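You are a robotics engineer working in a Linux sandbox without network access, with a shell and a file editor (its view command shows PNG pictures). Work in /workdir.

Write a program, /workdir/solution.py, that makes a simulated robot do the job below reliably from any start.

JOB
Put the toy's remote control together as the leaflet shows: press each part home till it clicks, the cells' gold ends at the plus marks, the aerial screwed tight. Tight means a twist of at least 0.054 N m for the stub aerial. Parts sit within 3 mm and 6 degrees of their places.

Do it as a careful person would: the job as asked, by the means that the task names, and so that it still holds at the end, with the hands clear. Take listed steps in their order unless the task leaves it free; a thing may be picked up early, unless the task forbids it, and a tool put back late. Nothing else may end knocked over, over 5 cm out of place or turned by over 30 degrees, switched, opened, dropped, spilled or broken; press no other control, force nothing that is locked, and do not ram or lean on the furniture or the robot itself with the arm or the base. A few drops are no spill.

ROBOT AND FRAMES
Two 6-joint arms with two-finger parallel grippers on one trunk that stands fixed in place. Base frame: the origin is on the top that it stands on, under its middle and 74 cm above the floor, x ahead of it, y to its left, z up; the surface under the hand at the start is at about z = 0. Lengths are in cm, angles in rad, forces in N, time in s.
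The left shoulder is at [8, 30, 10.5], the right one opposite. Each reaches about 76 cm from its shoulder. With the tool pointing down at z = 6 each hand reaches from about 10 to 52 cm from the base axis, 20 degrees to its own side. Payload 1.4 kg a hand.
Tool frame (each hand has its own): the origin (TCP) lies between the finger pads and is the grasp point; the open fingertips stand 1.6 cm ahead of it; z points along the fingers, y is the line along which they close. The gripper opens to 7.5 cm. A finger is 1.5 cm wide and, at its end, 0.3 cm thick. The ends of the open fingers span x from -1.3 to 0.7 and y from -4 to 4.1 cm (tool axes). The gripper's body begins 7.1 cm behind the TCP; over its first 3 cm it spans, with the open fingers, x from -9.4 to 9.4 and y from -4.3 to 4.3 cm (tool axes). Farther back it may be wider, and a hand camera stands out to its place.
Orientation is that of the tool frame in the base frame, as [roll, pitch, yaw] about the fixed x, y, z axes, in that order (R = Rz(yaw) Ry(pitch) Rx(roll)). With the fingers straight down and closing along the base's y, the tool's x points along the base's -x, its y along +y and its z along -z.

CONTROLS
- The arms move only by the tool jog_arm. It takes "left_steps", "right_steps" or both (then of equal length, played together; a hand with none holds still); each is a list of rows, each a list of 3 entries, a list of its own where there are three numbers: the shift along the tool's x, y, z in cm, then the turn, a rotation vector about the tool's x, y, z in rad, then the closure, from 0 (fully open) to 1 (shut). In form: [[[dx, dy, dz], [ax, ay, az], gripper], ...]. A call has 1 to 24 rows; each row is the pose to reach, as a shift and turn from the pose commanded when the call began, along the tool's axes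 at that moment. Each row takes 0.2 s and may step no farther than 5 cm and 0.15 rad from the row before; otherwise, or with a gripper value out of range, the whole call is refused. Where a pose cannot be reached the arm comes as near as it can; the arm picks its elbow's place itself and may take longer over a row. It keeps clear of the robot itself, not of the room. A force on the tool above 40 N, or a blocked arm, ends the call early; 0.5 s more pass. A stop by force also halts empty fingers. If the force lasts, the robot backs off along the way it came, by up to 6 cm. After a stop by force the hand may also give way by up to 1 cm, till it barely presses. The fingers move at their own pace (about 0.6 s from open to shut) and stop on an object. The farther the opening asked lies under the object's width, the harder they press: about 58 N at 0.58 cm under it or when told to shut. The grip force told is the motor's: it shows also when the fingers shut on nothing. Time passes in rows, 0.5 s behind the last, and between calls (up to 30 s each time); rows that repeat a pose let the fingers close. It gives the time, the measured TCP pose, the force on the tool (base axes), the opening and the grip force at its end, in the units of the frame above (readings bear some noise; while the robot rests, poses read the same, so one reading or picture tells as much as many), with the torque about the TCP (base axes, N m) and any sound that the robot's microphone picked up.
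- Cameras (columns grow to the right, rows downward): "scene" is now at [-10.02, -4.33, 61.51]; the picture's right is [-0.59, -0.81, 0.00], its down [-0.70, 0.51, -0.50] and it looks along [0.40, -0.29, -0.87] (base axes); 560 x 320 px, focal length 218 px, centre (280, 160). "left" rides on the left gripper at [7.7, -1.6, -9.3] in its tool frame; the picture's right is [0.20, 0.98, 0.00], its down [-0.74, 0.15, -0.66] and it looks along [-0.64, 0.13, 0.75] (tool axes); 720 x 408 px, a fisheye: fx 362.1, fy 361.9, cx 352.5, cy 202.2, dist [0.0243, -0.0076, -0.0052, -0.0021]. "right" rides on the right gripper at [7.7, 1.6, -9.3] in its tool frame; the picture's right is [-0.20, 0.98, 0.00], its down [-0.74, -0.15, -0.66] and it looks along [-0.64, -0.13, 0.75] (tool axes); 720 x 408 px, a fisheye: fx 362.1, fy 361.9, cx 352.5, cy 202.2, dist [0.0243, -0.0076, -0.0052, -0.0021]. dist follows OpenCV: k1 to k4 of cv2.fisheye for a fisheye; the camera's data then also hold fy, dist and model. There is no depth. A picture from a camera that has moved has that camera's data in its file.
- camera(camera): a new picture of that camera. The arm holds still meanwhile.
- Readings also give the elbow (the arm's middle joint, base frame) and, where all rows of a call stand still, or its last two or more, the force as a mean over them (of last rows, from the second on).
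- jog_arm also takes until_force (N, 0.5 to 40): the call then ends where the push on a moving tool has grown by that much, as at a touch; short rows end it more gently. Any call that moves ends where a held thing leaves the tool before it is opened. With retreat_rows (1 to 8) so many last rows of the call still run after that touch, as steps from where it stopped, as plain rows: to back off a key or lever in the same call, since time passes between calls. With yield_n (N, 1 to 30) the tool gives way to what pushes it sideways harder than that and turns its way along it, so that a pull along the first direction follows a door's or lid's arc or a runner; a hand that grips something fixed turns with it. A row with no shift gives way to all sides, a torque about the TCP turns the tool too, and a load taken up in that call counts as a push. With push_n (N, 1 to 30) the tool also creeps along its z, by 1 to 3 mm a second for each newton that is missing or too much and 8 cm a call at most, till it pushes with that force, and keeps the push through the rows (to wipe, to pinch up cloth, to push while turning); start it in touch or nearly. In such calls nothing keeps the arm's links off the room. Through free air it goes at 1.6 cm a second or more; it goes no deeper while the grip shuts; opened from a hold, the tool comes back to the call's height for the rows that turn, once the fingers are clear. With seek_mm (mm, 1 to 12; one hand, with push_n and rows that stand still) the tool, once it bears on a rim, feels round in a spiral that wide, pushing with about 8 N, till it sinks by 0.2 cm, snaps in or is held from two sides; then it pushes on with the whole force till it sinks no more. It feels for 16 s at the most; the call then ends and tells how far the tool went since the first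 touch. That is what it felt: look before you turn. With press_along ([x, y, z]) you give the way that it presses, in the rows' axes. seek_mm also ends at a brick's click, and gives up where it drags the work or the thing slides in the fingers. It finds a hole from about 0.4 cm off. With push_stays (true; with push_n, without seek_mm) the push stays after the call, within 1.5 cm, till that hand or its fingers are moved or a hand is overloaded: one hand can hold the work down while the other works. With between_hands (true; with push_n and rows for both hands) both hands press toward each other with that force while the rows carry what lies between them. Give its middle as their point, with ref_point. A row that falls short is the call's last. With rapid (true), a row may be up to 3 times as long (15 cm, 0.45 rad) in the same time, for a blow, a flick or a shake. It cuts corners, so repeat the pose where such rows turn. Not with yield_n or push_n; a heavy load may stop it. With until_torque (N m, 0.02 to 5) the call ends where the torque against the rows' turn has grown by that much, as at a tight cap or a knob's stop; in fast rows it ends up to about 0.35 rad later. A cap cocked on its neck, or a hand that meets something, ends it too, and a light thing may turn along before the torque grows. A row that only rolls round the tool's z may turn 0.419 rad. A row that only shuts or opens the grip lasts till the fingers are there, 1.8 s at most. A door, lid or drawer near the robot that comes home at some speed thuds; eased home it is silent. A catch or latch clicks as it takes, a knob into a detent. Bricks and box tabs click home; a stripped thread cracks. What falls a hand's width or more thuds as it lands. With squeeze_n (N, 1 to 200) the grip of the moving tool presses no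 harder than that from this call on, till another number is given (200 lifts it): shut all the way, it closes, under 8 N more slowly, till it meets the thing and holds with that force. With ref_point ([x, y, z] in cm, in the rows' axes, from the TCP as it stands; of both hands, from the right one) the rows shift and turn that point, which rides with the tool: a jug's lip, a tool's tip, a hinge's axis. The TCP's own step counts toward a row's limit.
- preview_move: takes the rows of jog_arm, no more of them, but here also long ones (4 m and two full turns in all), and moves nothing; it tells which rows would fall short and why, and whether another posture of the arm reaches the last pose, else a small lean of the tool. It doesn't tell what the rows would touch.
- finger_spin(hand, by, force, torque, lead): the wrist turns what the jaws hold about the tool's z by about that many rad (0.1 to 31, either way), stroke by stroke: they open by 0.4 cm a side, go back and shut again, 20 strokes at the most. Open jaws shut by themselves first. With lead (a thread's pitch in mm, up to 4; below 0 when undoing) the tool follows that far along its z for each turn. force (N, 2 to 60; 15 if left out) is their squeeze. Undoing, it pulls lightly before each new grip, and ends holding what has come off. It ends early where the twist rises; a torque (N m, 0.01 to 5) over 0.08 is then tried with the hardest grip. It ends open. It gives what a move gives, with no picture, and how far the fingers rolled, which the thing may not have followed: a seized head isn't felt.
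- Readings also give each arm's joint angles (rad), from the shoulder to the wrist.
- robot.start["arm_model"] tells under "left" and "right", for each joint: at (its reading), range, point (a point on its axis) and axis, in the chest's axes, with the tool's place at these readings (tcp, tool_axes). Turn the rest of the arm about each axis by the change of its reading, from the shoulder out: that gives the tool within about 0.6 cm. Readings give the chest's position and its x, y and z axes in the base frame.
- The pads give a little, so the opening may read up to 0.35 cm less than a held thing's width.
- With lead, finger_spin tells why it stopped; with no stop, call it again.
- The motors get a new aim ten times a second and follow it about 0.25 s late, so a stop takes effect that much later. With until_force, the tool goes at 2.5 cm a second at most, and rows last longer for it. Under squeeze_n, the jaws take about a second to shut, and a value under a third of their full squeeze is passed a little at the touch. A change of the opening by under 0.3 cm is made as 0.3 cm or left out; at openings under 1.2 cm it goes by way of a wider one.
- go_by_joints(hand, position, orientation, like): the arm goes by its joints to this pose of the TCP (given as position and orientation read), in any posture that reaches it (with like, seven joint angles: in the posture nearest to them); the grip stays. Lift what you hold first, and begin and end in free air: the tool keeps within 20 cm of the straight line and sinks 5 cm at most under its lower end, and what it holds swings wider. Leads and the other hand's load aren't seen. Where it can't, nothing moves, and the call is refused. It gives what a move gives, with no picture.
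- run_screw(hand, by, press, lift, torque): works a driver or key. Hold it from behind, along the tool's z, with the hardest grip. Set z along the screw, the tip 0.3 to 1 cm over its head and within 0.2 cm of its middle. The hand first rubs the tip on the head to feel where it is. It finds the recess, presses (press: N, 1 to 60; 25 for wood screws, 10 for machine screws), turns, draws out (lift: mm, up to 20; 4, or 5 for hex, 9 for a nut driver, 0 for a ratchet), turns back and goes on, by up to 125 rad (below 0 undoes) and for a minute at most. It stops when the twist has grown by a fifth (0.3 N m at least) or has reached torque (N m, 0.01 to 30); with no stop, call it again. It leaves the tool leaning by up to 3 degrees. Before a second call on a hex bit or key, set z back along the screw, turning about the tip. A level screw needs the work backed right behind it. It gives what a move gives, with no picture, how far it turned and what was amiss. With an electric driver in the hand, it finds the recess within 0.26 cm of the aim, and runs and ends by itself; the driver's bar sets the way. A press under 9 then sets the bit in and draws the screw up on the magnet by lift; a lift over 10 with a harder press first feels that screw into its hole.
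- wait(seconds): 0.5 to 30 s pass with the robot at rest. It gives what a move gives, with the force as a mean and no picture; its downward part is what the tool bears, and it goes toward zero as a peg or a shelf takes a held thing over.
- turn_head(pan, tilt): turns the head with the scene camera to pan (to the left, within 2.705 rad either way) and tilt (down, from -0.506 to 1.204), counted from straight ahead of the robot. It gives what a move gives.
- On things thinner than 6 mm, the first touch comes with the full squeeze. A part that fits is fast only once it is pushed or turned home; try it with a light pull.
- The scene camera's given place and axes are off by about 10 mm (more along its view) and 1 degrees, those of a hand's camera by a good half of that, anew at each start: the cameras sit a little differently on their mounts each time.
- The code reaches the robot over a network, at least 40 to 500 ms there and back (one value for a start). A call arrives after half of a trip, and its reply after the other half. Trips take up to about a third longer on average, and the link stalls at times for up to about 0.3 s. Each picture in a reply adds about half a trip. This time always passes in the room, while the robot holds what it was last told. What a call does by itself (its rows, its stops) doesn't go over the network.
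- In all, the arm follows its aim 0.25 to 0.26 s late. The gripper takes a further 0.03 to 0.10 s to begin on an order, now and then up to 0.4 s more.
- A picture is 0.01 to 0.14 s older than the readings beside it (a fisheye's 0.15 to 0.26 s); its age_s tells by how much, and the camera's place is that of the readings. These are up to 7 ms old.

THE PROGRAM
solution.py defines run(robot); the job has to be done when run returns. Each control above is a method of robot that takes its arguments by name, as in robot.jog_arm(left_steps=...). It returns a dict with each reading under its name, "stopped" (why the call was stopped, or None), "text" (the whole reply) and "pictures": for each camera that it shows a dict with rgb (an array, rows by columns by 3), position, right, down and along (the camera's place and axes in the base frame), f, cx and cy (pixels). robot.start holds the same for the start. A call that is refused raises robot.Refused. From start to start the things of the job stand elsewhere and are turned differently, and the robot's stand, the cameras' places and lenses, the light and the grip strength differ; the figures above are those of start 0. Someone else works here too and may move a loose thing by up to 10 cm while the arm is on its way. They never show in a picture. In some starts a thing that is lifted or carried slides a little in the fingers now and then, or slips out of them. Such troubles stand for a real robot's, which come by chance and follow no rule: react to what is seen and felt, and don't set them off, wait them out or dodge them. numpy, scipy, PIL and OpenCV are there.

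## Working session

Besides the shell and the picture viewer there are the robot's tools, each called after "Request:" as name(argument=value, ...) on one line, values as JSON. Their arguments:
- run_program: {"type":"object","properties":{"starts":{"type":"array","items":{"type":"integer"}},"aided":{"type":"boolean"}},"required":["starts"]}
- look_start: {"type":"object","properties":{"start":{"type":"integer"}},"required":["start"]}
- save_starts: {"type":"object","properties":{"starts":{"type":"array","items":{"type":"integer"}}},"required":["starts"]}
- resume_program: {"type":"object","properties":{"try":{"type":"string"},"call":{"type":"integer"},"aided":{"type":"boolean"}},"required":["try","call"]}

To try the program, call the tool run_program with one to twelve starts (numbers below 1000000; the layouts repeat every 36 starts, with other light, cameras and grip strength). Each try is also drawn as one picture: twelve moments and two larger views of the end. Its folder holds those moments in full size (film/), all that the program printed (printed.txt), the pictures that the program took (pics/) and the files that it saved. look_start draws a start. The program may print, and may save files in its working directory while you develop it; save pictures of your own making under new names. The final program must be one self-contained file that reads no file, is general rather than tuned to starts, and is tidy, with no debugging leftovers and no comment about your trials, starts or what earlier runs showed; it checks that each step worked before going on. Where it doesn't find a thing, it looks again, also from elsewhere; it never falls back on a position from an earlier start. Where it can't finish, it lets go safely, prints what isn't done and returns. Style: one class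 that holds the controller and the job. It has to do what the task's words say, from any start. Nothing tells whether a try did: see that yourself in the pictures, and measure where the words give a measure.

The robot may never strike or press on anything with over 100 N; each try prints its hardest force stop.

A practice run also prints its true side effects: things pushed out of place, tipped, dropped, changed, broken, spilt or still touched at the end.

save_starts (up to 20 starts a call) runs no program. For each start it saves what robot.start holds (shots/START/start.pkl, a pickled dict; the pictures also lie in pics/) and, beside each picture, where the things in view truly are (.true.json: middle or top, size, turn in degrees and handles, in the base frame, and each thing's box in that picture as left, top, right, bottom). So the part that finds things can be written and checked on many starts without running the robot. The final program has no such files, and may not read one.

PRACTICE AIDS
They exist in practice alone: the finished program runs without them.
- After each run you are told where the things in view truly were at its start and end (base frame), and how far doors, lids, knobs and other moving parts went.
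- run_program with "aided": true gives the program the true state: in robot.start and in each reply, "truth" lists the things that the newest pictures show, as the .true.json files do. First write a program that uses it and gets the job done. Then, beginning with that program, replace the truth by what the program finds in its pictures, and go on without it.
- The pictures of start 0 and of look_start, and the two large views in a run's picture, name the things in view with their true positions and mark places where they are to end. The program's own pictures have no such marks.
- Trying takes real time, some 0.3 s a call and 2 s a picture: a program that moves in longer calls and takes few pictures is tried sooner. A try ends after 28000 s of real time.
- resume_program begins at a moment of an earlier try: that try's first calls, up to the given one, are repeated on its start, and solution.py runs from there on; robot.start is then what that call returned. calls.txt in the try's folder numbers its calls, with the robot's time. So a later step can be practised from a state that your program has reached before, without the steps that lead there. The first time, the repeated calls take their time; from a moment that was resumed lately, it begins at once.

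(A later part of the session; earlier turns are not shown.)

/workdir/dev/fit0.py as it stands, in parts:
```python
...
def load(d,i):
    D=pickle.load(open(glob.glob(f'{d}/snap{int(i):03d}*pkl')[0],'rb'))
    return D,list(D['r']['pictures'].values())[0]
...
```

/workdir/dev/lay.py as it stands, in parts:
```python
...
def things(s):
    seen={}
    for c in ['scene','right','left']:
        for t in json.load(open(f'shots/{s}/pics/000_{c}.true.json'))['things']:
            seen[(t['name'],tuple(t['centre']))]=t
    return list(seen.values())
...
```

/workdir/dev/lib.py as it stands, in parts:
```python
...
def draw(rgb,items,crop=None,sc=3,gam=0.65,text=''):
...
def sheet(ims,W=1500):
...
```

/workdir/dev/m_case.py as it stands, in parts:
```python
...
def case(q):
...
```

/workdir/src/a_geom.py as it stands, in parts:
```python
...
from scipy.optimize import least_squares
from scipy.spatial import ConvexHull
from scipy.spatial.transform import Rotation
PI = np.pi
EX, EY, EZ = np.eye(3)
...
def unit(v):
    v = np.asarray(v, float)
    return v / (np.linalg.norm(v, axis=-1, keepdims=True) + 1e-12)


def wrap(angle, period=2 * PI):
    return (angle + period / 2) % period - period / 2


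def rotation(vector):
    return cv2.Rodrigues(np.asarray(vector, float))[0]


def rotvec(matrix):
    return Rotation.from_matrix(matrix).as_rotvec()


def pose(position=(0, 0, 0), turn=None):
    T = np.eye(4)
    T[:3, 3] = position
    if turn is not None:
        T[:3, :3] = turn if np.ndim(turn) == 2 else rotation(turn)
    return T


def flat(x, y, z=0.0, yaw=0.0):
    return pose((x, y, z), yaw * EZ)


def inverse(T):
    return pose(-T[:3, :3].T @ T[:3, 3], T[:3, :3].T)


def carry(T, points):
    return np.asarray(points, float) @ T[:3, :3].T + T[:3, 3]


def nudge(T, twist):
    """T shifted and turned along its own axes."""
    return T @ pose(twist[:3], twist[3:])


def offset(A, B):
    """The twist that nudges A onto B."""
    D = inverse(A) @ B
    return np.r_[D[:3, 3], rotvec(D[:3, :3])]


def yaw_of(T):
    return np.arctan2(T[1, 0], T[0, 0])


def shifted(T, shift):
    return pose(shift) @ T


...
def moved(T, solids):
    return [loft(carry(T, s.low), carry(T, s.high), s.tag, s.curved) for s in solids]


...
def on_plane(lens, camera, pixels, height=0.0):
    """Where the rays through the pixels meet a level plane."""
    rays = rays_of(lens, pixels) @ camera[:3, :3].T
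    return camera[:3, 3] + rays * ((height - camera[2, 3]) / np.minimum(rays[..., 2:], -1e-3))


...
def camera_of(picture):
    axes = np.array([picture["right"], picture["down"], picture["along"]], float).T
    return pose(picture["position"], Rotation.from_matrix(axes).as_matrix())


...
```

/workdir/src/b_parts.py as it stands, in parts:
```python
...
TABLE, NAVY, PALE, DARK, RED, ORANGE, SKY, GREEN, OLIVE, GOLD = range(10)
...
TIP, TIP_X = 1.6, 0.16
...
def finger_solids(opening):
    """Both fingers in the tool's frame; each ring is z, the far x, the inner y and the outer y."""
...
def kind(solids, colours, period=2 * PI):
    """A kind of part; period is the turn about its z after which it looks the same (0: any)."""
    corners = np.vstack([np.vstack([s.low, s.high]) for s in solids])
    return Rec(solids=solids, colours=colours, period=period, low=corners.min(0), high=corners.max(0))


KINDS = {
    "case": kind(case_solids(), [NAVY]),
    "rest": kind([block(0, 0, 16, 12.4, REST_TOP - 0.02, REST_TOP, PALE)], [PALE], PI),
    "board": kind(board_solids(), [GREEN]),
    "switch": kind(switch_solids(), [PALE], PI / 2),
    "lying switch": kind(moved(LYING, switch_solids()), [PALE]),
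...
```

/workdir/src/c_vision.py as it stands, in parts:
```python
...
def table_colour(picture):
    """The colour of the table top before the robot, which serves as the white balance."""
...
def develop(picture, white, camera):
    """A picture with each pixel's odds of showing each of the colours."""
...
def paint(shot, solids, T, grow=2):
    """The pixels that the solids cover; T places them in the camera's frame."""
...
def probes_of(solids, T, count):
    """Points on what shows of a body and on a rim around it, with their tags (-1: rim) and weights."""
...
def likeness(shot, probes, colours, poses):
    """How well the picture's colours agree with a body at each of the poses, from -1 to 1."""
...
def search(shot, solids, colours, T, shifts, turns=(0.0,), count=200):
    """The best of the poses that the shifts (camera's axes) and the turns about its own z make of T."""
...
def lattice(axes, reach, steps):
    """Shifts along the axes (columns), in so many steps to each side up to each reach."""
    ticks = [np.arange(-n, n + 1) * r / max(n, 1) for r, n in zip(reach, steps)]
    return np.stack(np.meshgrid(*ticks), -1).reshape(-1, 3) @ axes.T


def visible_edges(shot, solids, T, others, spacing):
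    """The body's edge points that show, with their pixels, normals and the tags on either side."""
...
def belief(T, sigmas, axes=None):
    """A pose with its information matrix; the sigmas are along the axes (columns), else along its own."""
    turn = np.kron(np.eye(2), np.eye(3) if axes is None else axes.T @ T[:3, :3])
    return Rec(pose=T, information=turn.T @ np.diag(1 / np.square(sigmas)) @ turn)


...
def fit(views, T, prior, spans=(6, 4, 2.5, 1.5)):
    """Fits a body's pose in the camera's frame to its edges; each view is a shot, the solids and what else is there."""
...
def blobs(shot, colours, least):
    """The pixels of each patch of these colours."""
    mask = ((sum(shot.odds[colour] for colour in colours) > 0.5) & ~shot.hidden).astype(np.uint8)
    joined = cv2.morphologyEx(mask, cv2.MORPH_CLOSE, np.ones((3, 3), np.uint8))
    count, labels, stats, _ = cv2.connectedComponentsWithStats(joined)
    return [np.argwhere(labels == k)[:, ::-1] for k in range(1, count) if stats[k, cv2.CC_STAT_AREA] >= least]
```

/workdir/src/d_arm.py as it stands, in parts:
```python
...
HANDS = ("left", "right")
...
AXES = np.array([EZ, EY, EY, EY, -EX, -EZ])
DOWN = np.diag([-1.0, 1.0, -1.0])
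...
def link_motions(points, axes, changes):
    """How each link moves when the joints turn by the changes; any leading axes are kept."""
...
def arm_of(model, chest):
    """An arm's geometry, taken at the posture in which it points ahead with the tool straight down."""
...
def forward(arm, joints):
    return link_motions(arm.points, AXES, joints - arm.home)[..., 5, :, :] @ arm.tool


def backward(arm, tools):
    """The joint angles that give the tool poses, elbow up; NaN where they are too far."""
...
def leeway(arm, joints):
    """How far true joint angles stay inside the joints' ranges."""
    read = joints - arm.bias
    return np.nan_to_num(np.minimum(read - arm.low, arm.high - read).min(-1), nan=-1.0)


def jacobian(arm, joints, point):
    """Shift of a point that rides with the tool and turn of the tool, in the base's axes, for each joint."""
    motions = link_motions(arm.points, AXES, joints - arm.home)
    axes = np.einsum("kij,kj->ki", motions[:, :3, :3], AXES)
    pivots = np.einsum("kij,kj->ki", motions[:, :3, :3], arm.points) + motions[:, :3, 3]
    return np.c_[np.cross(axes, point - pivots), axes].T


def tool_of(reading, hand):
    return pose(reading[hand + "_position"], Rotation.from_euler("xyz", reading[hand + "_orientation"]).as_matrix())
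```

View /workdir/pics/m.png

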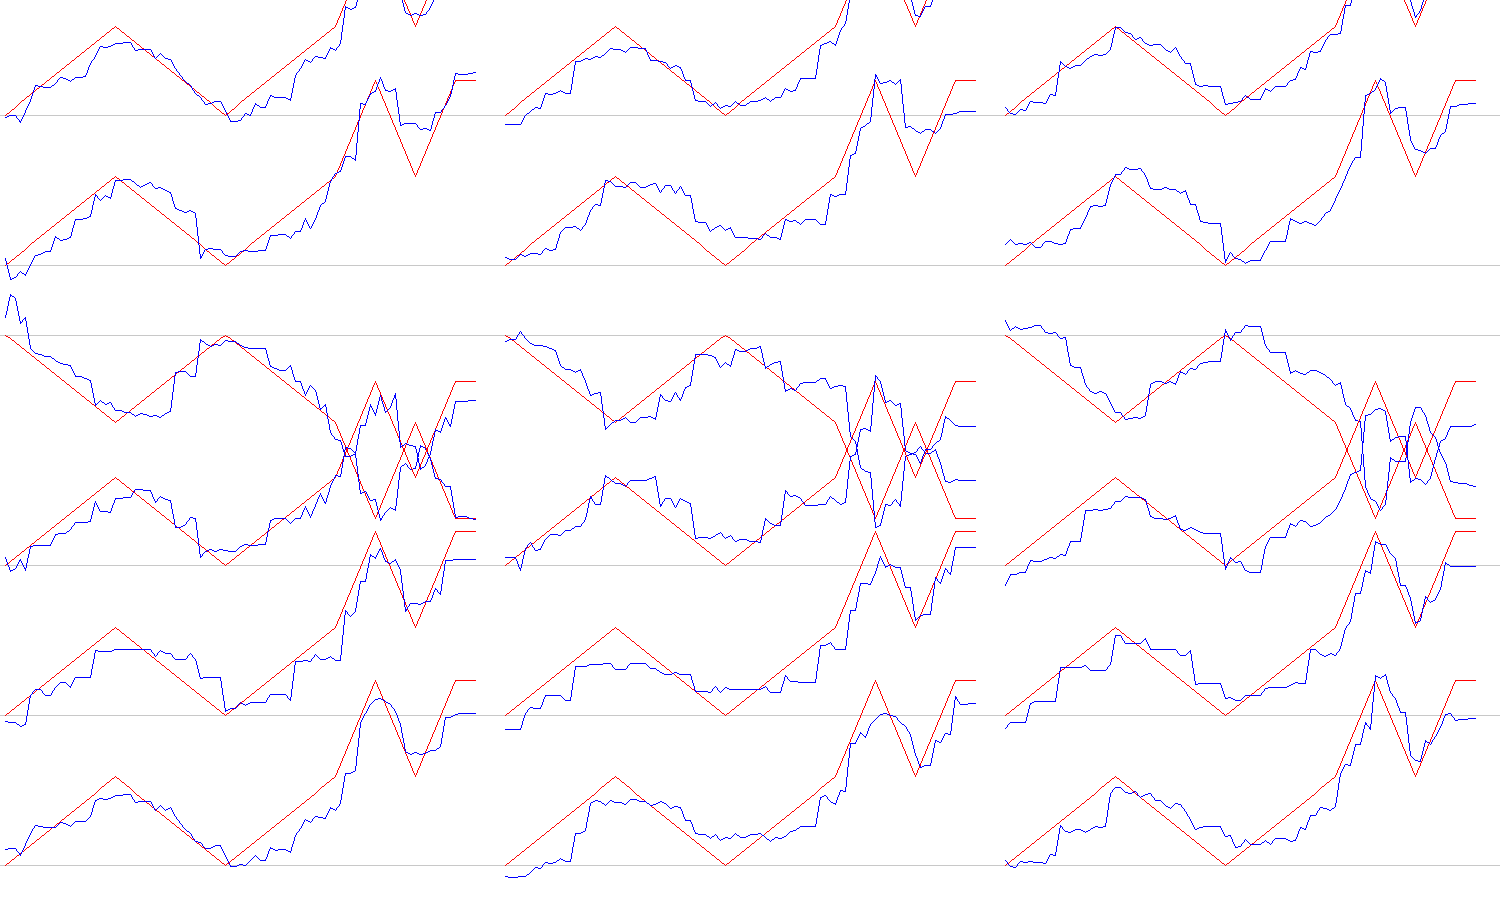

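```bash
cd /workdir && python - <<'E'
exec(open('/workdir/dev/lib.py').read())
L=pickle.load(open(f'runs/010_start21/log.pkl','rb')); a=np.array([l[1] for l in L]); r=np.array([l[2] for l in L]); j=np.array([l[3] for l in L]); t=np.array([l[4] for l in L])
A=arm_of(pickle.load(open('shots/21/start.pkl','rb'))['arm_model']['right'],np.array([0,0,10.5]))
for i in list(range(0,46))+list(range(88,95)):
    print(i,round(t[i]-t[i-1],2),((j[i]-j[0])*1000).round().astype(int),((forward(A,r[i])-forward(A,a[i]))[:3,3]*10).round(1),(offset(forward(A,a[i]),forward(A,r[i]))[3:]*1000).round(),L[i][5])
E
head -5 runs/010_start21/calls.txt | cut -c1-400
```

```text
0 -85.7 [0 0 0 0 0 0] [ 0.1 -0.2 -0. ] [-2.  4. -1.] [-0.5, -0.2, -0.2]
1 0.9 [-2  0  0  0  0 -1] [ 0.2 -0.4  0.1] [-3.  4. -1.] [0.5, 0.5, 0.0]
2 0.9 [-2  0  0  0  0 -1] [ 0.4 -0.6  0.1] [-4.  4. -1.] [-0.1, -0.3, -0.7]
3 0.9 [-2  0  4 -3  0 -1] [ 0.6 -0.5 -0.7] [-6.  4. -1.] [0.1, 0.7, 0.3]
4 0.9 [ 2  0 -1  4  4  0] [ 0.1 -1.3 -0. ] [-2.  3. -3.] [-0.4, -1.2, -0.7]
5 0.8 [ 2  0 -1  4  6  0] [ 0.2 -1.4  0.1] [-1.  3. -3.] [0.6, 0.2, -0.1]
6 0.9 [4 0 0 2 6 2] [ 0.4 -0.8  0.2] [-5.  1. -3.] [0.3, -0.6, 0.7]
7 0.9 [4 0 0 2 6 2] [ 0.5 -1.   0.4] [-6.  1. -3.] [0.8, -0.2, 0.0]
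8 0.9 [ 5  3 -3  7  7  4] [-0.2 -1.2  0.1] [-3.  2. -5.] [-1.0, -0.2, 0.5]
9 0.9 [ 5  1 -3  7  7  4] [-0.1 -1.4  0.4] [-4.  2. -5.] [-0.4, 0.1, -1.4]
10 0.8 [ 7  1 -3  7  7  4] [ 0.  -1.5  0.5] [-5.  2. -5.] [-0.1, -0.4, -0.4]
11 0.9 [ 7  7 -7  7  7  4] [ 0.6 -0.6  0.2] [-7.  1. -5.] [0.6, 1.6, 0.4]
12 0.9 [ 7  7 -7  7  7  4] [ 0.7 -0.8  0.2] [-8.  3. -5.] [0.1, -0.2, 0.8]
13 0.9 [ 7  7 -7  7  7  4] [ 0.8 -0.9  0.2] [-10.   3.  -5.] [0.1, -0.5, -0.4]
14 0.8 [16  7 -7  9 16 11] [-0.1 -0.3  0.2] [-4. -2. -5.] [-0.5, -0.2, 0.4]
15 0.9 [16  7 -7  9 16 11] [-0.1 -0.6  0.4] [-6. -2. -5.] [-0.2, -0.2, -0.5]
16 0.9 [16  7 -8 11 16 11] [ 0.  -0.2  0.7] [-7. -2. -5.] [-0.7, -0.3, -1.0]
17 0.9 [ 16  10 -12  14  16  18] [-0.  -0.5  0.7] [-4.  2.  1.] [-1.7, -2.3, -1.6]
18 0.8 [ 16  12 -12  14  16  18] [ 0.1 -0.3  0.2] [-6.  2.  2.] [0.4, 0.1, -0.4]
19 0.9 [ 16  12 -12  14  16  18] [ 0.2 -0.5  0.3] [-7.  2.  2.] [0.2, -0.9, 0.4]
20 0.9 [ 18  19 -22  21  16  18] [ 0.6 -0.   0.7] [-6.  5. -1.] [-0.2, -0.7, -0.4]
21 0.9 [ 18  19 -22  21  16  18] [0.3 0.1 0.6] [-7.  4. -1.] [-0.2, -0.1, -0.6]
22 0.8 [ 19  19 -22  21  16  20] [0.3 0.1 0.8] [-10.   4.  -1.] [0.2, -0.1, 0.4]
23 0.9 [ 19  19 -22  21  16  20] [0.2 0.2 0.7] [-9.  4. -1.] [0.2, -0.7, -0.8]
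24 0.9 [ 18  19 -21  21  16  18] [0.2 0.1 0.5] [-8.  5. -1.] [0.0, 0.5, 0.1]
25 0.9 [ 19  19 -21  21  16  20] [-0.1  0.3  0.4] [-4.  5. -1.] [-0.1, 1.2, 0.0]
26 0.8 [ 19  19 -21  21  16  20] [-0.2  0.4  0.3] [-3.  5. -1.] [-0.7, 0.0, -0.1]
27 0.9 [ 18  19 -21  21  16  18] [-0.4  0.3  0.3] [-1.  5. -1.] [0.1, 0.3, 0.7]
28 0.9 [ 18  19 -21  21  16  20] [-0.6  0.4  0.2] [ 0.  5. -1.] [-0.5, 0.9, -0.5]
29 0.9 [ 16  19 -21  23  16  18] [-0.2 -0.1 -0. ] [1. 7. 1.] [-0.9, -1.5, -0.6]
30 0.9 [ 16  19 -21  21  16  18] [-0.3  0.1  0. ] [3. 7. 1.] [-0.8, 0.5, 0.4]
31 0.8 [ 16  15 -14  14  14  18] [-0.5  0.5 -1. ] [1. 5. 2.] [0.5, 1.8, 0.0]
32 0.9 [ 16  17 -14  14  14  18] [-0.6  0.5 -1.1] [4. 7. 2.] [0.3, 0.2, -0.5]
33 0.9 [ 14  17 -14  14  14  16] [-0.3  0.3 -1.2] [5. 8. 2.] [0.4, 0.1, 0.3]
34 0.9 [ 14  15 -14  14  14  18] [-0.6  0.5 -1.3] [6. 6. 2.] [0.9, 0.5, 0.3]
35 0.9 [ 14  15 -14  14  14  16] [-0.7  0.6 -1.4] [8. 8. 2.] [-0.4, 0.8, -1.0]
36 0.8 [ 11  15 -12  14  14  14] [-0.3 -0.5 -1.4] [9. 8. 2.] [1.2, 0.2, 0.0]
37 0.9 [ 11  15 -12  14  14  14] [-0.5 -0.4 -1.6] [11.  8.  2.] [-0.1, 1.5, -0.9]
38 0.9 [ 5  7 -1  4  9 11] [ 0.3 -0.8 -1.7] [4. 5. 4.] [0.5, 0.7, 0.1]
39 0.9 [ 5  7 -1  4 11 11] [ 0.2 -0.7 -1.6] [6. 5. 4.] [-0.1, -0.4, 0.8]
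40 0.8 [ 5  7 -1  4 11 11] [ 0.  -0.6 -1.7] [7. 5. 4.] [-0.1, 0.9, -0.4]
41 0.9 [ 4  7 -5  5 11 11] [ 0.3 -0.6 -1.1] [6. 4. 4.] [0.5, 1.2, 0.4]
42 0.9 [ 5  7 -5  7 11 11] [ 0.1 -0.5 -1.4] [10.  4.  4.] [0.3, -0.1, -0.1]
43 0.9 [ 4  8 -7  7  9  9] [ 0.4 -0.1 -0.9] [9. 4. 4.] [0.2, 0.1, -0.3]
44 0.8 [ 4  7 -7  5  9  9] [ 0.3  0.1 -1. ] [11.  2.  4.] [1.0, 0.7, -0.1]
45 0.9 [ 4  7 -7  7  9  9] [ 0.4 -0.  -0.9] [9. 3. 4.] [0.0, 0.7, 0.3]
88 0.9 [ 39  36 -34  35  39  35] [ 0.6 -0.8 -0.1] [-4.  1. -3.] [-1.3, -3.0, -1.0]
89 0.8 [ 39  36 -36  35  39  35] [ 0.8 -0.6  0.3] [-10.   1.  -4.] [-0.8, -0.4, -0.6]
90 0.9 [ 47  36 -34  35  46  44] [-0.1  0.2 -0. ] [-9. -4. -2.] [-0.6, -1.6, -0.2]
91 1.7 [ 47  36 -34  35  46  44] [ 0.   0.2 -0.1] [-9. -4. -4.] [0.0, -0.5, 0.1]
92 1.7 [ 47  36 -34  35  46  44] [ 0.   0.2 -0.1] [-9. -4. -4.] [-0.1, 0.3, -0.4]
93 1.6 [ 47  36 -34  35  46  44] [-0.1  0.3 -0.1] [-9. -4. -4.] [0.6, 0.1, 0.2]
94 1.7 [ 47  36 -34  35  46  44] [-0.1  0.3 -0.1] [-9. -4. -4.] [0.3, -0.4, -0.1]
1 3.6 s jog_arm
2 4.5 s jog_arm
3 5.4 s jog_arm
4 6.3 s jog_arm
5 7.2 s jog_arm
```

```bash
cd /workdir && cat >> src/d_arm.py <<'E'


def hand_balls(hand, opening):
    """Balls (centre and radius, in the tool's frame) around the gripper and its camera, and along the fingers."""
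    side = 1 if hand == "right" else -1
    body = [(-4.4, 0, -13, 3.8), (7.9, 1.6 * side, -9.6, 2.0), (4.6, side, -11, 1.5), (1.5, 0.5 * side, -11.5, 1.8)]
    body += [(x, y, -9, 2.6) for x in (-7, -4.2, -1.4) for y in (-2.4, 2.4)]
    fingers = []
    for y in (1, -1):
        body += [(x, y * (opening / 2 + 1.3), -5.8, 1.6) for x in (-5.6, -3.2, -0.6)]
        for z, radius in ((1.45, 0.15), (1.0, 0.2), (0.4, 0.25), (-0.3, 0.3), (-1.2, 0.4), (-2.3, 0.6), (-3.7, 0.9)):
            far = -0.4 - 0.9 * (TIP - z)
            fingers += [(x, y * (opening / 2 + radius), z, radius) for x in np.linspace(far + radius, 0.72 - radius, 4)]
    return np.array(body), np.array(fingers)


def arm_balls(arm, joints):
    motions = link_motions(arm.points, AXES, joints - arm.home)
    links = motions[..., arm.links, :, :]
    return (links[..., :3, :3] @ arm.centres[..., None])[..., 0] + links[..., :3, 3], motions[..., 5, :, :] @ arm.tool


def carry_all(poses, points):
    return points @ np.swapaxes(poses[..., :3, :3], -1, -2) + poses[..., None, :3, 3]


def box_gaps(boxes, points):
    """The distance of each point from the nearest of the boxes (pose, low corner, high corner)."""
    gaps = np.full(points.shape[:-1], np.inf)
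    for T, low, high in boxes:
        beyond = abs(carry(inverse(T), points) - np.add(high, low) / 2) - np.subtract(high, low) / 2
        gaps = np.minimum(gaps, np.linalg.norm(np.maximum(beyond, 0), axis=-1) + np.minimum(beyond.max(-1), 0))
    return gaps


def ball_gaps(centres, radii, others, other_radii):
    return (np.linalg.norm(centres[..., :, None, :] - others[..., None, :, :], axis=-1)
            - radii[:, None] - other_radii).min((-1, -2))


def glide(start, goal, count):
    """Poses on the straight way between two poses, the first one left out."""
    turn = rotvec(goal[:3, :3] @ start[:3, :3].T)
    return np.array([pose(start[:3, 3] + share * (goal[:3, 3] - start[:3, 3]), rotation(share * turn) @ start[:3, :3])
                     for share in np.arange(1, count + 1) / count])


def paced(poses, stride):
    """Rows along a dense path that keep within a row's limits and begin and end gently."""
    steps = np.array([offset(a, b) for a, b in zip(poses, poses[1:])])
    effort = np.maximum(np.linalg.norm(steps[:, :3], axis=1) / stride, np.linalg.norm(steps[:, 3:], axis=1) / 0.13)
    total = np.r_[0, np.cumsum(effort + 1e-9)]
    count = int(np.ceil(total[-1] + min(total[-1], 1.5)))
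    pace = np.minimum(1, (np.minimum(np.arange(count), np.arange(count)[::-1]) + 1) / 2.5)
    rows = []
    for along in np.cumsum(pace) / pace.sum() * total[-1]:
        k = min(np.searchsorted(total, along) - 1, len(steps) - 1)
        rows.append(nudge(poses[k], steps[k] * (along - total[k]) / (total[k + 1] - total[k])))
    return rows


def solve_biases(arms, sightings):
    """Fits the arms' joint offsets to the sightings of parts that lie flat; gives their covariance."""
    groups = sorted({s.group for s in sightings})
    size = 12 + 3 * len(groups)
    lying = {}
    for _ in range(3):
        H = np.diag(np.r_[np.full(12, 0.035 ** -2), np.full(size - 12, 1e-3)])
        pull = np.r_[np.concatenate([arms[h].bias for h in HANDS]) * 0.035 ** -2, np.zeros(size - 12)]
        for s in reversed(sightings):
            joints = s.joints + arms[s.hand].bias
            seen = forward(arms[s.hand], joints) @ s.in_tool
            rest = lying.setdefault(s.group, flat(*seen[:2, 3], s.height, yaw_of(seen)))
            miss = offset(rest, seen)
            J = np.zeros((6, size))
            first = 6 * HANDS.index(s.hand)
            J[:, first:first + 6] = np.kron(np.eye(2), rest[:3, :3].T) @ jacobian(arms[s.hand], joints, seen[:3, 3])
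            J[[0, 1, 5], 12 + 3 * groups.index(s.group) + np.arange(3)] = -1
            weight = s.information / (1 + miss @ s.information @ miss / 30)
            H += J.T @ weight @ J
            pull += J.T @ weight @ miss
        step = -np.linalg.solve(H, pull)
        for k, hand in enumerate(HANDS):
            arms[hand].bias = arms[hand].bias + step[6 * k:6 * k + 6]
        for group, (x, y, yaw) in zip(groups, step[12:].reshape(-1, 3)):
            lying[group] = lying[group] @ flat(x, y, 0, yaw)
    return np.linalg.inv(H)[:12, :12]
E
cat > src/e_motion.py <<'E'


# ---------------------------------------------------------------- the controller and the job

class Assembler:
    """Drives the two arms and does the job. A step that goes wrong raises RuntimeError."""

    def __init__(self, robot):
        self.robot = robot
        self.reading = robot.start
        self.random = np.random.default_rng(1)
        self.arms = {}
        for hand in HANDS:
            arm = self.arms[hand] = arm_of(robot.start["arm_model"][hand], np.array(robot.start["chest position"]))
            arm.hand, arm.closure, arm.held, arm.spread = hand, 0.0, None, np.eye(6) * 0.035 ** 2
        self.things, self.sightings, self.groups = [], [], 0
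        self.room = [(flat(-2, 0), (-5, -5, 0), (5, 5, 2.5)), (flat(-2, 0), (-5, -2.5, 0), (2.5, 2.5, 70))]
        self.room += [(flat(*arm.points[0, :2]), (-4, -10.5, 0), (4, 10.5, 2)) for arm in self.arms.values()]

    # ------------------------------------------------------------ where the arms are

    def other(self, arm):
        return self.arms[HANDS[1 - HANDS.index(arm.hand)]]

    def joints(self, arm):
        """The true joint angles as far as they are known: the readings and the fitted offsets."""
        return backward(arm, tool_of(self.reading, arm.hand)) + arm.bias

    def tool(self, arm):
        return forward(arm, self.joints(arm))

    def opening(self, arm):
        return self.reading[arm.hand + "_opening"]

    def boxes(self, skip=()):
        return [(t.pose, t.kind.low, t.box_top if t.name == "case" else t.kind.high)
                for t in self.things if t.pose is not None and t.holder is None and not any(t is s for s in skip)]

    def balls(self, arm, joints, opening=None):
        """Centres and radii of balls around the links and the gripper's body."""
        body, _ = hand_balls(arm.hand, self.opening(arm) if opening is None else opening)
        links, tools = arm_balls(arm, joints)
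        return np.concatenate([links, carry_all(tools, body[:, :3])], -2), np.r_[arm.radii, body[:, 3]]

    def clearance(self, arm, joints, opening=None, skip=(), load=True, partner=True):
        """Two gaps for each posture: of the whole arm from the room, and of the fingers and load from the parts."""
        opening = self.opening(arm) if opening is None else opening
        joints = np.where(np.isnan(joints), arm.home, joints)
        centres, radii = self.balls(arm, joints, opening)
        tips = hand_balls(arm.hand, opening)[1]
        if load and arm.held is not None:
            part = arm.held.kind
            grid = lattice(np.eye(3), (part.high - part.low) / 2, (4, 1, 1)) + (part.high + part.low) / 2
            tips = np.vstack([tips, np.c_[carry(arm.held.in_tool, grid), np.zeros(len(grid))]])
        ends = carry_all(forward(arm, joints), tips[:, :3])
        boxes = self.boxes(skip)
        moving, sizes = np.concatenate([centres[:, 1:], ends], 1), np.r_[radii[1:], tips[:, 3]]
        links = len(arm.radii)
        hand, upper = slice(links - 1, None), np.flatnonzero(arm.links < 2)
        gaps = [(box_gaps(self.room, moving) - sizes).min(1),
                (np.minimum(box_gaps(boxes, centres[:, 1:]), centres[:, 1:, 2]) - radii[1:]).min(1),
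                ball_gaps(moving[:, hand], sizes[hand], centres[:, upper], radii[upper]) - 1,
                (centres[:, 4, :2] - arm.points[0, :2]) @ (1, 1j) * np.exp(-1j * joints[:, 0]) - 8]
        other = self.other(arm)
        others, other_radii = self.balls(other, self.joints(other))
        if partner:
            other_tips = hand_balls(other.hand, self.opening(other))[1][::3]
            others = np.vstack([others, carry(self.tool(other), other_tips[:, :3])])
            gaps.append(ball_gaps(moving, sizes, others, np.r_[other_radii, other_tips[:, 3]]) - 1)
        else:
            gaps.append(ball_gaps(moving, sizes, others[:1], other_radii[:1]) - 2)
        near = (np.minimum(box_gaps(boxes, ends), ends[..., 2] + (len(skip) > 0) * 9) - tips[:, 3]).min(1)
        return np.real(gaps).min(0), near

    # ------------------------------------------------------------ moving

    def call(self, control, **arguments):
        try:
            reply = getattr(self.robot, control)(**arguments)
        except self.robot.Refused as refusal:
            raise RuntimeError(f"{control} was refused: {refusal}") from None
        if "left_position" in reply:
            self.reading = reply
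        return reply

    def jog(self, arm, rows, **options):
        """Plays rows of twists along the tool's axes."""
        steps = [[[float(v) for v in row[:3]], [float(v) for v in row[3:]], float(arm.closure)] for row in rows]
        return self.call("jog_arm", **{arm.hand + "_steps": steps}, **options)

    def play(self, arm, path, stride=3.5, **options):
        """Follows a dense path of true joint angles that begins where the arm is."""
        poses = forward(arm, path - arm.bias)
        start, rows = poses[0], paced(poses, stride)
        while rows:
            reply = self.jog(arm, [offset(start, row) for row in rows[:24]], **options)
            if reply["stopped"] or "out of reach" in reply["text"]:
                return False
            start, rows = rows[:24][-1], rows[24:]
        return True

    def move(self, arm, goal, stride=2.0, within=0.25, **options):
        """Moves the tool straight to a pose and corrects what the readings show it has missed."""
        for _ in range(4):
            miss = offset(self.tool(arm), goal)
            count = int(max(np.linalg.norm(miss[:3]), 20 * np.linalg.norm(miss[3:]))) + 1
            path = backward(arm, glide(self.tool(arm), goal, count))
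            if leeway(arm, path).min() < -0.01:
                raise RuntimeError("a pose is out of reach")
            if not self.play(arm, np.vstack([self.joints(arm), path]), stride, **options):
                return False
            miss = offset(self.tool(arm), goal)
            if np.linalg.norm(miss[:3]) < within and np.linalg.norm(miss[3:]) < 0.03:
                break
        return True

    def rise(self, arm, height):
        """Lifts the tool by up to that much, as far as the arm reaches."""
        for _ in range(2):
            start = self.tool(arm)
            lifts = glide(start, shifted(start, height * EZ), 12)
            count = int(np.cumprod(leeway(arm, backward(arm, lifts)) > 0).sum())
            if not count or self.move(arm, lifts[count - 1], within=0.6):
                return

    def route(self, arm, goal, margin):
        """A joint path to the goal that keeps clear, found among random postures around the direct way."""
        start = self.joints(arm)
        needs = [min(gaps.min() - 0.3, most) for gaps, most in zip(self.clearance(arm, np.array([start, goal])), margin)]

        def free(postures):
            room, near = self.clearance(arm, postures)
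            return (room >= needs[0]) & (near >= needs[1])

        def between(a, b):
            return np.linspace(a, b, int(np.max(abs(b - a) * (25, 25, 20, 12, 12, 8))) + 3)

        if free(between(start, goal)).all():
            return between(start, goal)
        shares = np.clip(self.random.uniform(-0.3, 1.3, (400, 1)), 0, 1)
        scatter = self.random.normal(size=(400, 6)) * self.random.uniform(0.1, 1, (400, 1)) * (0.4, 0.5, 0.5, 0.4, 0.2, 0.6)
        nodes = start + shares * (goal - start) + scatter
        nodes = nodes[(leeway(arm, nodes) > 0.04) & (nodes[:, 2] > 0.7)]
        nodes = np.vstack([start, goal, nodes[free(nodes)][:70]])
        costs = np.linalg.norm((nodes[:, None] - nodes) * (1, 1, 1, 0.6, 0.6, 0.3), axis=2) + 0.1
        checked = {}
        for _ in range(400):
            before = dijkstra(costs, indices=1, return_predecessors=True)[1]
            if before[0] < 0:
                break
            legs = [(0, before[0])]
            while legs[-1][1] != 1:
                legs.append((legs[-1][1], before[legs[-1][1]]))
            for a, b in legs:
                if (a, b) not in checked:
                    checked[a, b] = free(between(nodes[a], nodes[b])).all()
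                if not checked[a, b]:
                    costs[a, b] = costs[b, a] = 0
                    break
            else:
                return np.vstack([between(nodes[a], nodes[b]) for a, b in legs])
        return None

    def go(self, arm, goal):
        """Takes the arm through free air to true joint angles."""
        for _ in range(3):
            path = self.route(arm, goal, (3.0, 2.5))
            path = self.route(arm, goal, (1.2, 1.0)) if path is None else path
            if path is not None and self.play(arm, path):
                return
            self.rise(arm, 2)
        raise RuntimeError(f"the {arm.hand} arm finds no way")

    def make_room(self, arm, postures):
        """Folds the other arm away if it stands near any of these postures."""
        other = self.other(arm)
        centres, radii = self.balls(arm, np.asarray(postures))
        centres, radii = centres.reshape(-1, 3), np.tile(radii, len(centres))
        if other.held is not None or ball_gaps(*self.balls(other, self.joints(other)), centres, radii) > 8:
            return
        parks = np.array([(yaw, swing, bend, 1.0, PI / 2, 0) for yaw in np.arange(-1.4, 1.5, 0.2)
                          for swing, bend in ((-0.7, 2.1), (-0.3, 1.7), (0.0, 1.6))])
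        room, near = self.clearance(other, parks)
        gaps = np.minimum(ball_gaps(*self.balls(other, parks), centres, radii), 16)
        self.go(other, parks[np.argmax(gaps + 6 * np.minimum(room, 3) + 6 * np.minimum(near, 3) - 2 * abs(parks[:, 0]))])

    def travel(self, arm, goal):
        joints = backward(arm, goal)
        if leeway(arm, joints) < 0:
            raise RuntimeError("a pose is out of reach")
        self.make_room(arm, np.linspace(self.joints(arm), joints, 4))
        self.go(arm, joints)

    def set_opening(self, arm, opening):
        arm.closure = float(np.clip(1 - opening / 7.5, 0, 1))
        return self.jog(arm, [np.zeros(6)])

    def grip(self, arm, force):
        arm.closure = 1.0
        self.jog(arm, [np.zeros(6)], squeeze_n=force)
        return self.jog(arm, [np.zeros(6)] * 2)
E
cat > src/f_look.py <<'E'

    # ------------------------------------------------------------ looking with the hands

    def calibrate_camera(self, arm, picture):
        """Finds where the camera sits on its hand from the outline of the open fingers."""
        arm.white = table_colour(picture)
        given = inverse(camera_of(picture)) @ tool_of(self.reading, arm.hand)
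        shot = develop(picture, arm.white, None)
        shot.hidden[335:] = True
        fingers = finger_solids(self.opening(arm))
        _, guess = search(shot, fingers, [DARK], given, lattice(np.eye(3), (1.2, 1.2, 1.6), (6, 6, 4)), count=600)
        result = fit([(shot, fingers, [])], guess, belief(given, [0.5, 0.5, 0.6] + [0.012] * 3), (10, 7, 5, 3, 2, 1.5))
        arm.mount = inverse(result.pose)
        return result.quality > 0.55

    def snap(self, arm):
        picture = self.call("camera", camera=arm.hand)["pictures"][arm.hand]
        shot = develop(picture, arm.white, self.tool(arm) @ arm.mount)
        shot.arm, shot.joints = arm, self.joints(arm) - arm.bias
        shot.fingers = finger_solids(self.opening(arm)), inverse(arm.mount)
        shot.hidden = paint(shot, *shot.fingers)
        shot.hidden[345:] = True
        return shot

    def solids(self, thing):
        """A thing's solids; the case's include what has been fitted to it."""
        if thing.name != "case":
            return thing.kind.solids
        fitted = [moved(t.seated, t.kind.solids) for t in self.things if t.seated is not None]
        return sum(fitted, thing.kind.solids + thing.marks)

    def in_front(self, shot, thing):
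        """What may hide a thing, with poses in the camera's frame."""
        view = inverse(shot.camera)
        others = [(t.kind.solids, view @ t.pose) for t in self.things
                  if t is not thing and t.holder is None and t.seated is None and t.pose is not None and t.seen
                  and t.name != "rest" and t.name != "case" and np.linalg.norm(t.pose[:3, 3] - thing.pose[:3, 3]) < 12]
        held = shot.arm.held
        if held is not None and held is not thing:
            others.append((held.kind.solids, inverse(shot.arm.mount) @ held.in_tool))
        return others

    def lying_belief(self, shot, thing, T):
        """A thing lies flat, as far as the arm's own pose is known."""
        world = shot.camera @ T
        level = flat(*world[:2, 3], thing.height, yaw_of(world))
        J = np.kron(np.eye(2), level[:3, :3].T) @ jacobian(shot.arm, shot.joints + shot.arm.bias, world[:3, 3])
        own = [3, 3, 0.12, 0.01, 0.01, 0.5] if not thing.perched else [3, 3, 0.6, 0.01, 0.25, 0.5]
        spread = J @ shot.arm.spread @ J.T + np.diag(np.square(own))
        return Rec(pose=inverse(shot.camera) @ level, information=np.linalg.inv(spread), rise=np.sqrt(spread[2, 2]))

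    def examine(self, shot, thing, guess, reach, turn):
        """Searches around a guessed pose, fits the best match and rates it."""
        solids, colours, period = self.solids(thing), thing.kind.colours, thing.kind.period
        if thing.name == "case":
            colours = [NAVY, ORANGE]
        view = inverse(shot.camera)
        T, others = view @ guess, self.in_front(shot, thing)
        size = (thing.kind.high - thing.kind.low)[:2].max()
        shot = Rec(**vars(shot))
        for body in others:
            shot.hidden = shot.hidden | paint(shot, *body, grow=0)
        depth = unit(T[:3, 3]) / abs(view[:3, 2] @ unit(T[:3, 3]))
        axes = np.c_[view[:3, :2], depth]
        rise = self.lying_belief(shot, thing, T).rise
        step = 0.09 if size > 10 else 0.26
        turn = min(turn, period / 2)
        turns = np.arange(-int(turn / step), int(turn / step) + 1) * step
        score, T = search(shot, solids, colours, T, lattice(axes, (reach, reach, 0), (6, 6, 0)), turns, 150)
        results = []
        for flip in (0, PI) if turn > 2 and size > 4 else (0,):
            shifts = lattice(axes, (reach / 5, reach / 5, 1.5 * rise), (4, 4, 2 if rise > 0.3 else 0))
            score, fine = search(shot, solids, colours, T @ flat(0, 0, 0, flip), shifts,
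                                 np.array([0, -1, 1]) * step / 3 if period else (0,), 400)
            result = fit([(shot, solids, [])], fine, self.lying_belief(shot, thing, fine))
            result.score = likeness(shot, probes_of(solids, result.pose, 2500), colours, result.pose[None])[0]
            result.merit = result.score + result.quality
            results.append(result)
        return max(results, key=lambda r: r.merit)

    def locate(self, shot, thing, reach=1.5, turn=0.2, anywhere=False):
        """Finds a thing near where it was last seen, else anywhere in the picture, and notes its pose."""
        def good(result):
            world = shot.camera @ result.pose
            taken = any(t is not thing and t.kind is thing.kind and t.pose is not None and t.holder is None
                        and np.linalg.norm(t.pose[:2, 3] - world[:2, 3]) < 1.2 for t in self.things)
            return result.quality > 0.4 and result.score > 0.3 and result.count > 15 and not taken

        results = [self.examine(shot, thing, thing.pose, reach, turn if thing.seen else PI)]
        if anywhere and not (good(results[0]) and results[0].merit > 1.2):
            size = (thing.kind.high - thing.kind.low)[:2].max()
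            for spot in self.patches(shot, thing)[:3]:
                results.append(self.examine(shot, thing, flat(*spot, thing.height), 0.6 + size / 4, PI))
        results = [result for result in results if good(result)]
        if not results:
            return None
        best = max(results, key=lambda r: r.merit)
        self.note(shot, thing, best)
        return best

    def patches(self, shot, thing):
        """Where patches of a thing's colours and about its size lie, the nearest to its last place first."""
        extent = thing.kind.high - thing.kind.low
        spots = []
        for pixels in blobs(shot, thing.kind.colours, 40):
            spot = on_plane(shot.lens, shot.camera, pixels.mean(0), thing.height + min(extent[2] / 2, 0.8))
            area = len(pixels) * (np.linalg.norm(spot - shot.camera[:3, 3]) / shot.lens.focal[0]) ** 2
            if 0.15 < area / (extent[0] * max(extent[1:])) < 2.5 and np.linalg.norm(spot[:2] - thing.pose[:2, 3]) < 22:
                spots.append(spot[:2])
        return sorted(spots, key=lambda spot: np.linalg.norm(spot - thing.pose[:2, 3]))

    def note(self, shot, thing, result):
        """Takes a sighting into the things' poses and into the arm's calibration."""
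        arm = shot.arm
        seen = shot.camera @ result.pose
        J = jacobian(arm, shot.joints + arm.bias, seen[:3, 3])
        doubt = np.sqrt(np.trace((J @ arm.spread @ J.T)[:2, :2]))
        if thing.group is None or np.linalg.norm(seen[:2, 3] - thing.pose[:2, 3]) > 0.8 + 2 * doubt:
            self.groups += 1
            thing.group = self.groups
        if result.quality > 0.55 and not thing.perched:
            noise = np.linalg.inv(result.information + 1e-3 * np.eye(6)) * 4 + np.diag([0.1 ** 2] * 3 + [0.006 ** 2] * 3)
            self.sightings = self.sightings[:24] + self.sightings[24:][-50:] + [Rec(
                hand=arm.hand, joints=shot.joints, in_tool=arm.mount @ result.pose, height=thing.height,
                group=thing.group, information=np.linalg.inv(noise))]
            spread = solve_biases(self.arms, self.sightings)
            for k, hand in enumerate(HANDS):
                self.arms[hand].spread = spread[6 * k:6 * k + 6, 6 * k:6 * k + 6]
            shot.camera = forward(arm, shot.joints + arm.bias) @ arm.mount
        self.put(thing, shot.camera @ result.pose)
        thing.seen = True

    def put(self, thing, T):
        thing.pose = T
        if thing.name == "case":
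            for part in self.things:
                if part.seated is not None:
                    part.pose = T @ part.seated

    def viewpoints(self, arm, point, distance, headings, leans):
        """Tool poses from which the camera has the point just beyond the fingertips."""
        sight = arm.mount[:3, :3] @ unit((0, -0.22, 1))
        bearing = np.arctan2(*(point - arm.points[0])[1::-1])
        poses = []
        for heading, lean in zip(headings, leans):
            turn = rotation(bearing * EZ) @ rotation((lean[0], -lean[1], 0)) @ rotation(heading * EZ) @ DOWN
            poses.append(pose(point - turn @ (sight * distance + arm.mount[:3, 3]), turn))
        return np.array(poses)

    def vantage(self, arm, point, distance=20, heading=0.0, lean=(0.0, 0.1)):
        """The clear pose for a look at the point that is nearest to the one asked, or None."""
        options = np.array([(h, side, ahead) for h in np.arange(-1.8, 1.9, 0.45) for side in (0, -0.3, 0.3)
                            for ahead in (-0.3, -0.1, 0.1, 0.3, 0.5, 0.75)])
        poses = self.viewpoints(arm, point, distance, options[:, 0], options[:, 1:])
        joints = backward(arm, poses)
        room, near = self.clearance(arm, joints, partner=self.other(arm).held is not None)
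        costs = 0.4 * abs(options[:, 0] - heading) + abs(options[:, 1:] - lean).sum(1) + 0.3 * np.maximum(3 - room, 0)
        costs[(leeway(arm, joints) < 0.05) | (room < 1.5) | (near < 1.5)] = np.inf
        return poses[costs.argmin()] if np.isfinite(costs.min()) else None

    def measure_held(self, shot, loose=False):
        """Fits the pose of the part in the fingers."""
        arm = shot.arm
        part, view = arm.held, inverse(arm.mount)
        solids, axes = self.solids(part), view[:3, :3]
        T = view @ part.in_tool
        reach = 1.2 if loose else 0.3
        _, guess = search(shot, solids, part.kind.colours, T, lattice(axes, (reach, 0.1, reach / 2), (6, 1, 3 * loose)))
        sigmas = [0.5, 0.08, 0.4, 0.02, 0.25, 0.02] if loose else [0.2, 0.06, 0.1, 0.012, 0.025, 0.012]
        result = fit([(shot, solids, [])], guess, belief(T, sigmas, axes), (8, 6, 4, 2.5, 1.5) if loose else (4, 2.5, 1.5))
        result.score = likeness(shot, probes_of(solids, result.pose, 1500), part.kind.colours, result.pose[None])[0]
        result.merit = result.score + result.quality
        return result
E
sed -i 's/^from scipy.spatial import ConvexHull/from scipy.sparse.csgraph import dijkstra\nfrom scipy.spatial import ConvexHull/' src/a_geom.py
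cat >> src/b_parts.py <<'E'


def new_thing(name, height=0.0):
    """A thing on the table: pose in the base frame, in_tool while a hand holds it, seated once it is in the case."""
    return Rec(name=name, kind=KINDS[name], height=height, pose=None, seen=False, group=None, perched=False,
               holder=None, in_tool=None, seated=None, marks=[], box_top=np.array([7.5, 3.1, 1.75]))
E
cat > dev/devcls.py <<'E'


import pickle, time, traceback, os
np.set_printoptions(suppress=True, linewidth=200, precision=2)
TN = {'remote control case': 'case', 'parts rest': 'rest', 'circuit board': 'board', 'lever switch': 'lying switch', 'horn button': 'button', 'radio module': 'module',
      'face cover': 'face cover', 'lever knob': 'knob', 'stub aerial': 'aerial', 'battery cell': 'cell', 'battery cover': 'battery cover'}
LOG = open('log.txt', 'w')
def log(*a):
    print(*a, file=LOG); LOG.flush()
def fmt(T): return np.r_[T[:3, 3], np.degrees(Rotation.from_matrix(T[:3, :3]).as_euler('xyz'))].round(2).tolist()
def tw(o): return f'{o[:3].round(2).tolist()} {np.degrees(o[3:]).round(1).tolist()}'
class Dev(Assembler):
    n = 0; calls = 0; truth = []
    def call(self, control, **a):
        r = super().call(control, **a); self.calls += 1
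        if control == 'camera':
            self.picture = r['pictures'][a['camera']]; self.truth = r.get('truth', [])
        else:
            extra = [l for l in r['text'].split('\n') if not l.startswith(('t:', 'left_', 'right_', 'chest', 'head', 'left joints', 'right joints'))]
            if extra or r['stopped']: log('   !!', self.calls, r['stopped'], extra)
        return r
    def snap(self, arm):
        shot = super().snap(arm); shot.n = self.n; shot.truth = self.truth
        pickle.dump(dict(picture=self.picture, truth=self.truth, reading={k: v for k, v in self.reading.items() if k not in ('pictures', 'arm_model')}, hand=arm.hand, arms=self.arms, things=self.things, call=self.calls), open(f'snap{self.n:03d}.pkl', 'wb'))
        self.n += 1
        return shot
    def locate(self, shot, thing, *a, **k):
        r = super().locate(shot, thing, *a, **k)
        log(f' loc {shot.n} c{self.calls} {shot.arm.hand[0]} {thing.name}', None if r is None else f'q{r.quality:.2f} s{r.score:.2f} n{r.count} {fmt(thing.pose)}')
        if r is not None: pickle.dump((thing.name, self.solids(thing), r.pose), open(f'fit{shot.n:03d}.pkl', 'ab'))
        return r
    def measure_held(self, shot, *a, **k):
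        r = super().measure_held(shot, *a, **k); p = shot.arm.held
        log(f' held {shot.n} {p.name} {a} q{r.quality:.2f} s{r.score:.2f} n{r.count} d', tw(np.kron(np.eye(2), p.in_tool[:3, :3]) @ offset(p.in_tool, shot.arm.mount @ r.pose)), 'open', self.opening(shot.arm))
        pickle.dump((p.name, self.solids(p), r.pose), open(f'fit{shot.n:03d}.pkl', 'ab'))
        return r
    def truth_rel(self, name):
        c = [t for t in self.truth if t['name'] == 'remote control case']
        if not c: return None
        C = inverse(flat(*c[0]['centre'][:2], 0, np.radians(c[0]['yaw'])))
        out = [(carry(C, t['centre']).round(2).tolist(), t['foot_top_z'], round(float(wrap(t['yaw'] - c[0]['yaw'], 360))), t['tilt']) for t in self.truth if TN.get(t['name'], '').endswith(name)]
        return min(out, key=lambda o: np.linalg.norm(o[0])) if out else None
    def truth_survey(self, things):
        for t in things:
            n = TN.get(t['name'])
            if t['name'] == 'remote control leaflet':
                self.room.append((flat(*t['centre'][:2], 0, np.radians(t['yaw'])), (-21, -9.6, 0), (21, 9.6, 6))); self.room.append((flat(*t['centre'][:2], 0, np.radians(t['yaw'])), (-21, -6, 0), (21, 6, 27)))
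            if n is None: continue
            th = new_thing(n, {'board': 1.5, 'aerial': 0.6, 'cell': t['centre'][2]}.get(n, 0.0)); th.pose = flat(*t['centre'][:2], th.height, np.radians(t['yaw']))
            self.things.append(th)
        self.case = self.get('case')
    def get(self, name, k=0): return [t for t in self.things if t.name == name][k]
E
cat > dev/show.py <<'E'
# show.py run ids [scale] [crop|auto|full]
exec(open('/workdir/dev/lib.py').read())
d=sys.argv[1]; sc=float(sys.argv[3]) if len(sys.argv)>3 else 1; mode=sys.argv[4] if len(sys.argv)>4 else '100,0,620,260'; ims=[]
for i in sys.argv[2].split(','):
    raw=i.endswith('r'); i=int(i.rstrip('r'))
    D=pickle.load(open(f'{d}/snap{i:03d}.pkl','rb')); arm=D['arms'][D['hand']]; shot=develop(D['picture'],arm.white,None); shot.hidden=paint(shot,finger_solids(D['reading'][D['hand']+'_opening']),inverse(arm.mount),0); F=[]
    try:
        f=open(f'{d}/fit{i:03d}.pkl','rb')
        while not raw: F.append(pickle.load(f))
    except (EOFError,FileNotFoundError): pass
    F=list({n:(n,s,T) for n,s,T in F}.values())
    items=[visible_edges(shot,s,T,[(b[1],b[2]) for b in F if b[0]!=n],0.12/sc).pixels for n,s,T in F]
    crop=None if mode=='auto' and items else [0,0,720,408] if mode in('full','auto') else [int(v) for v in mode.split(',')]
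    ims.append(draw(D['picture']['rgb'],items[-1:] if crop is None else items,crop,sc,text=i))
cv2.imwrite('/workdir/pics/m.png',sheet(ims,1560))
E
```

```text
(no output)
```

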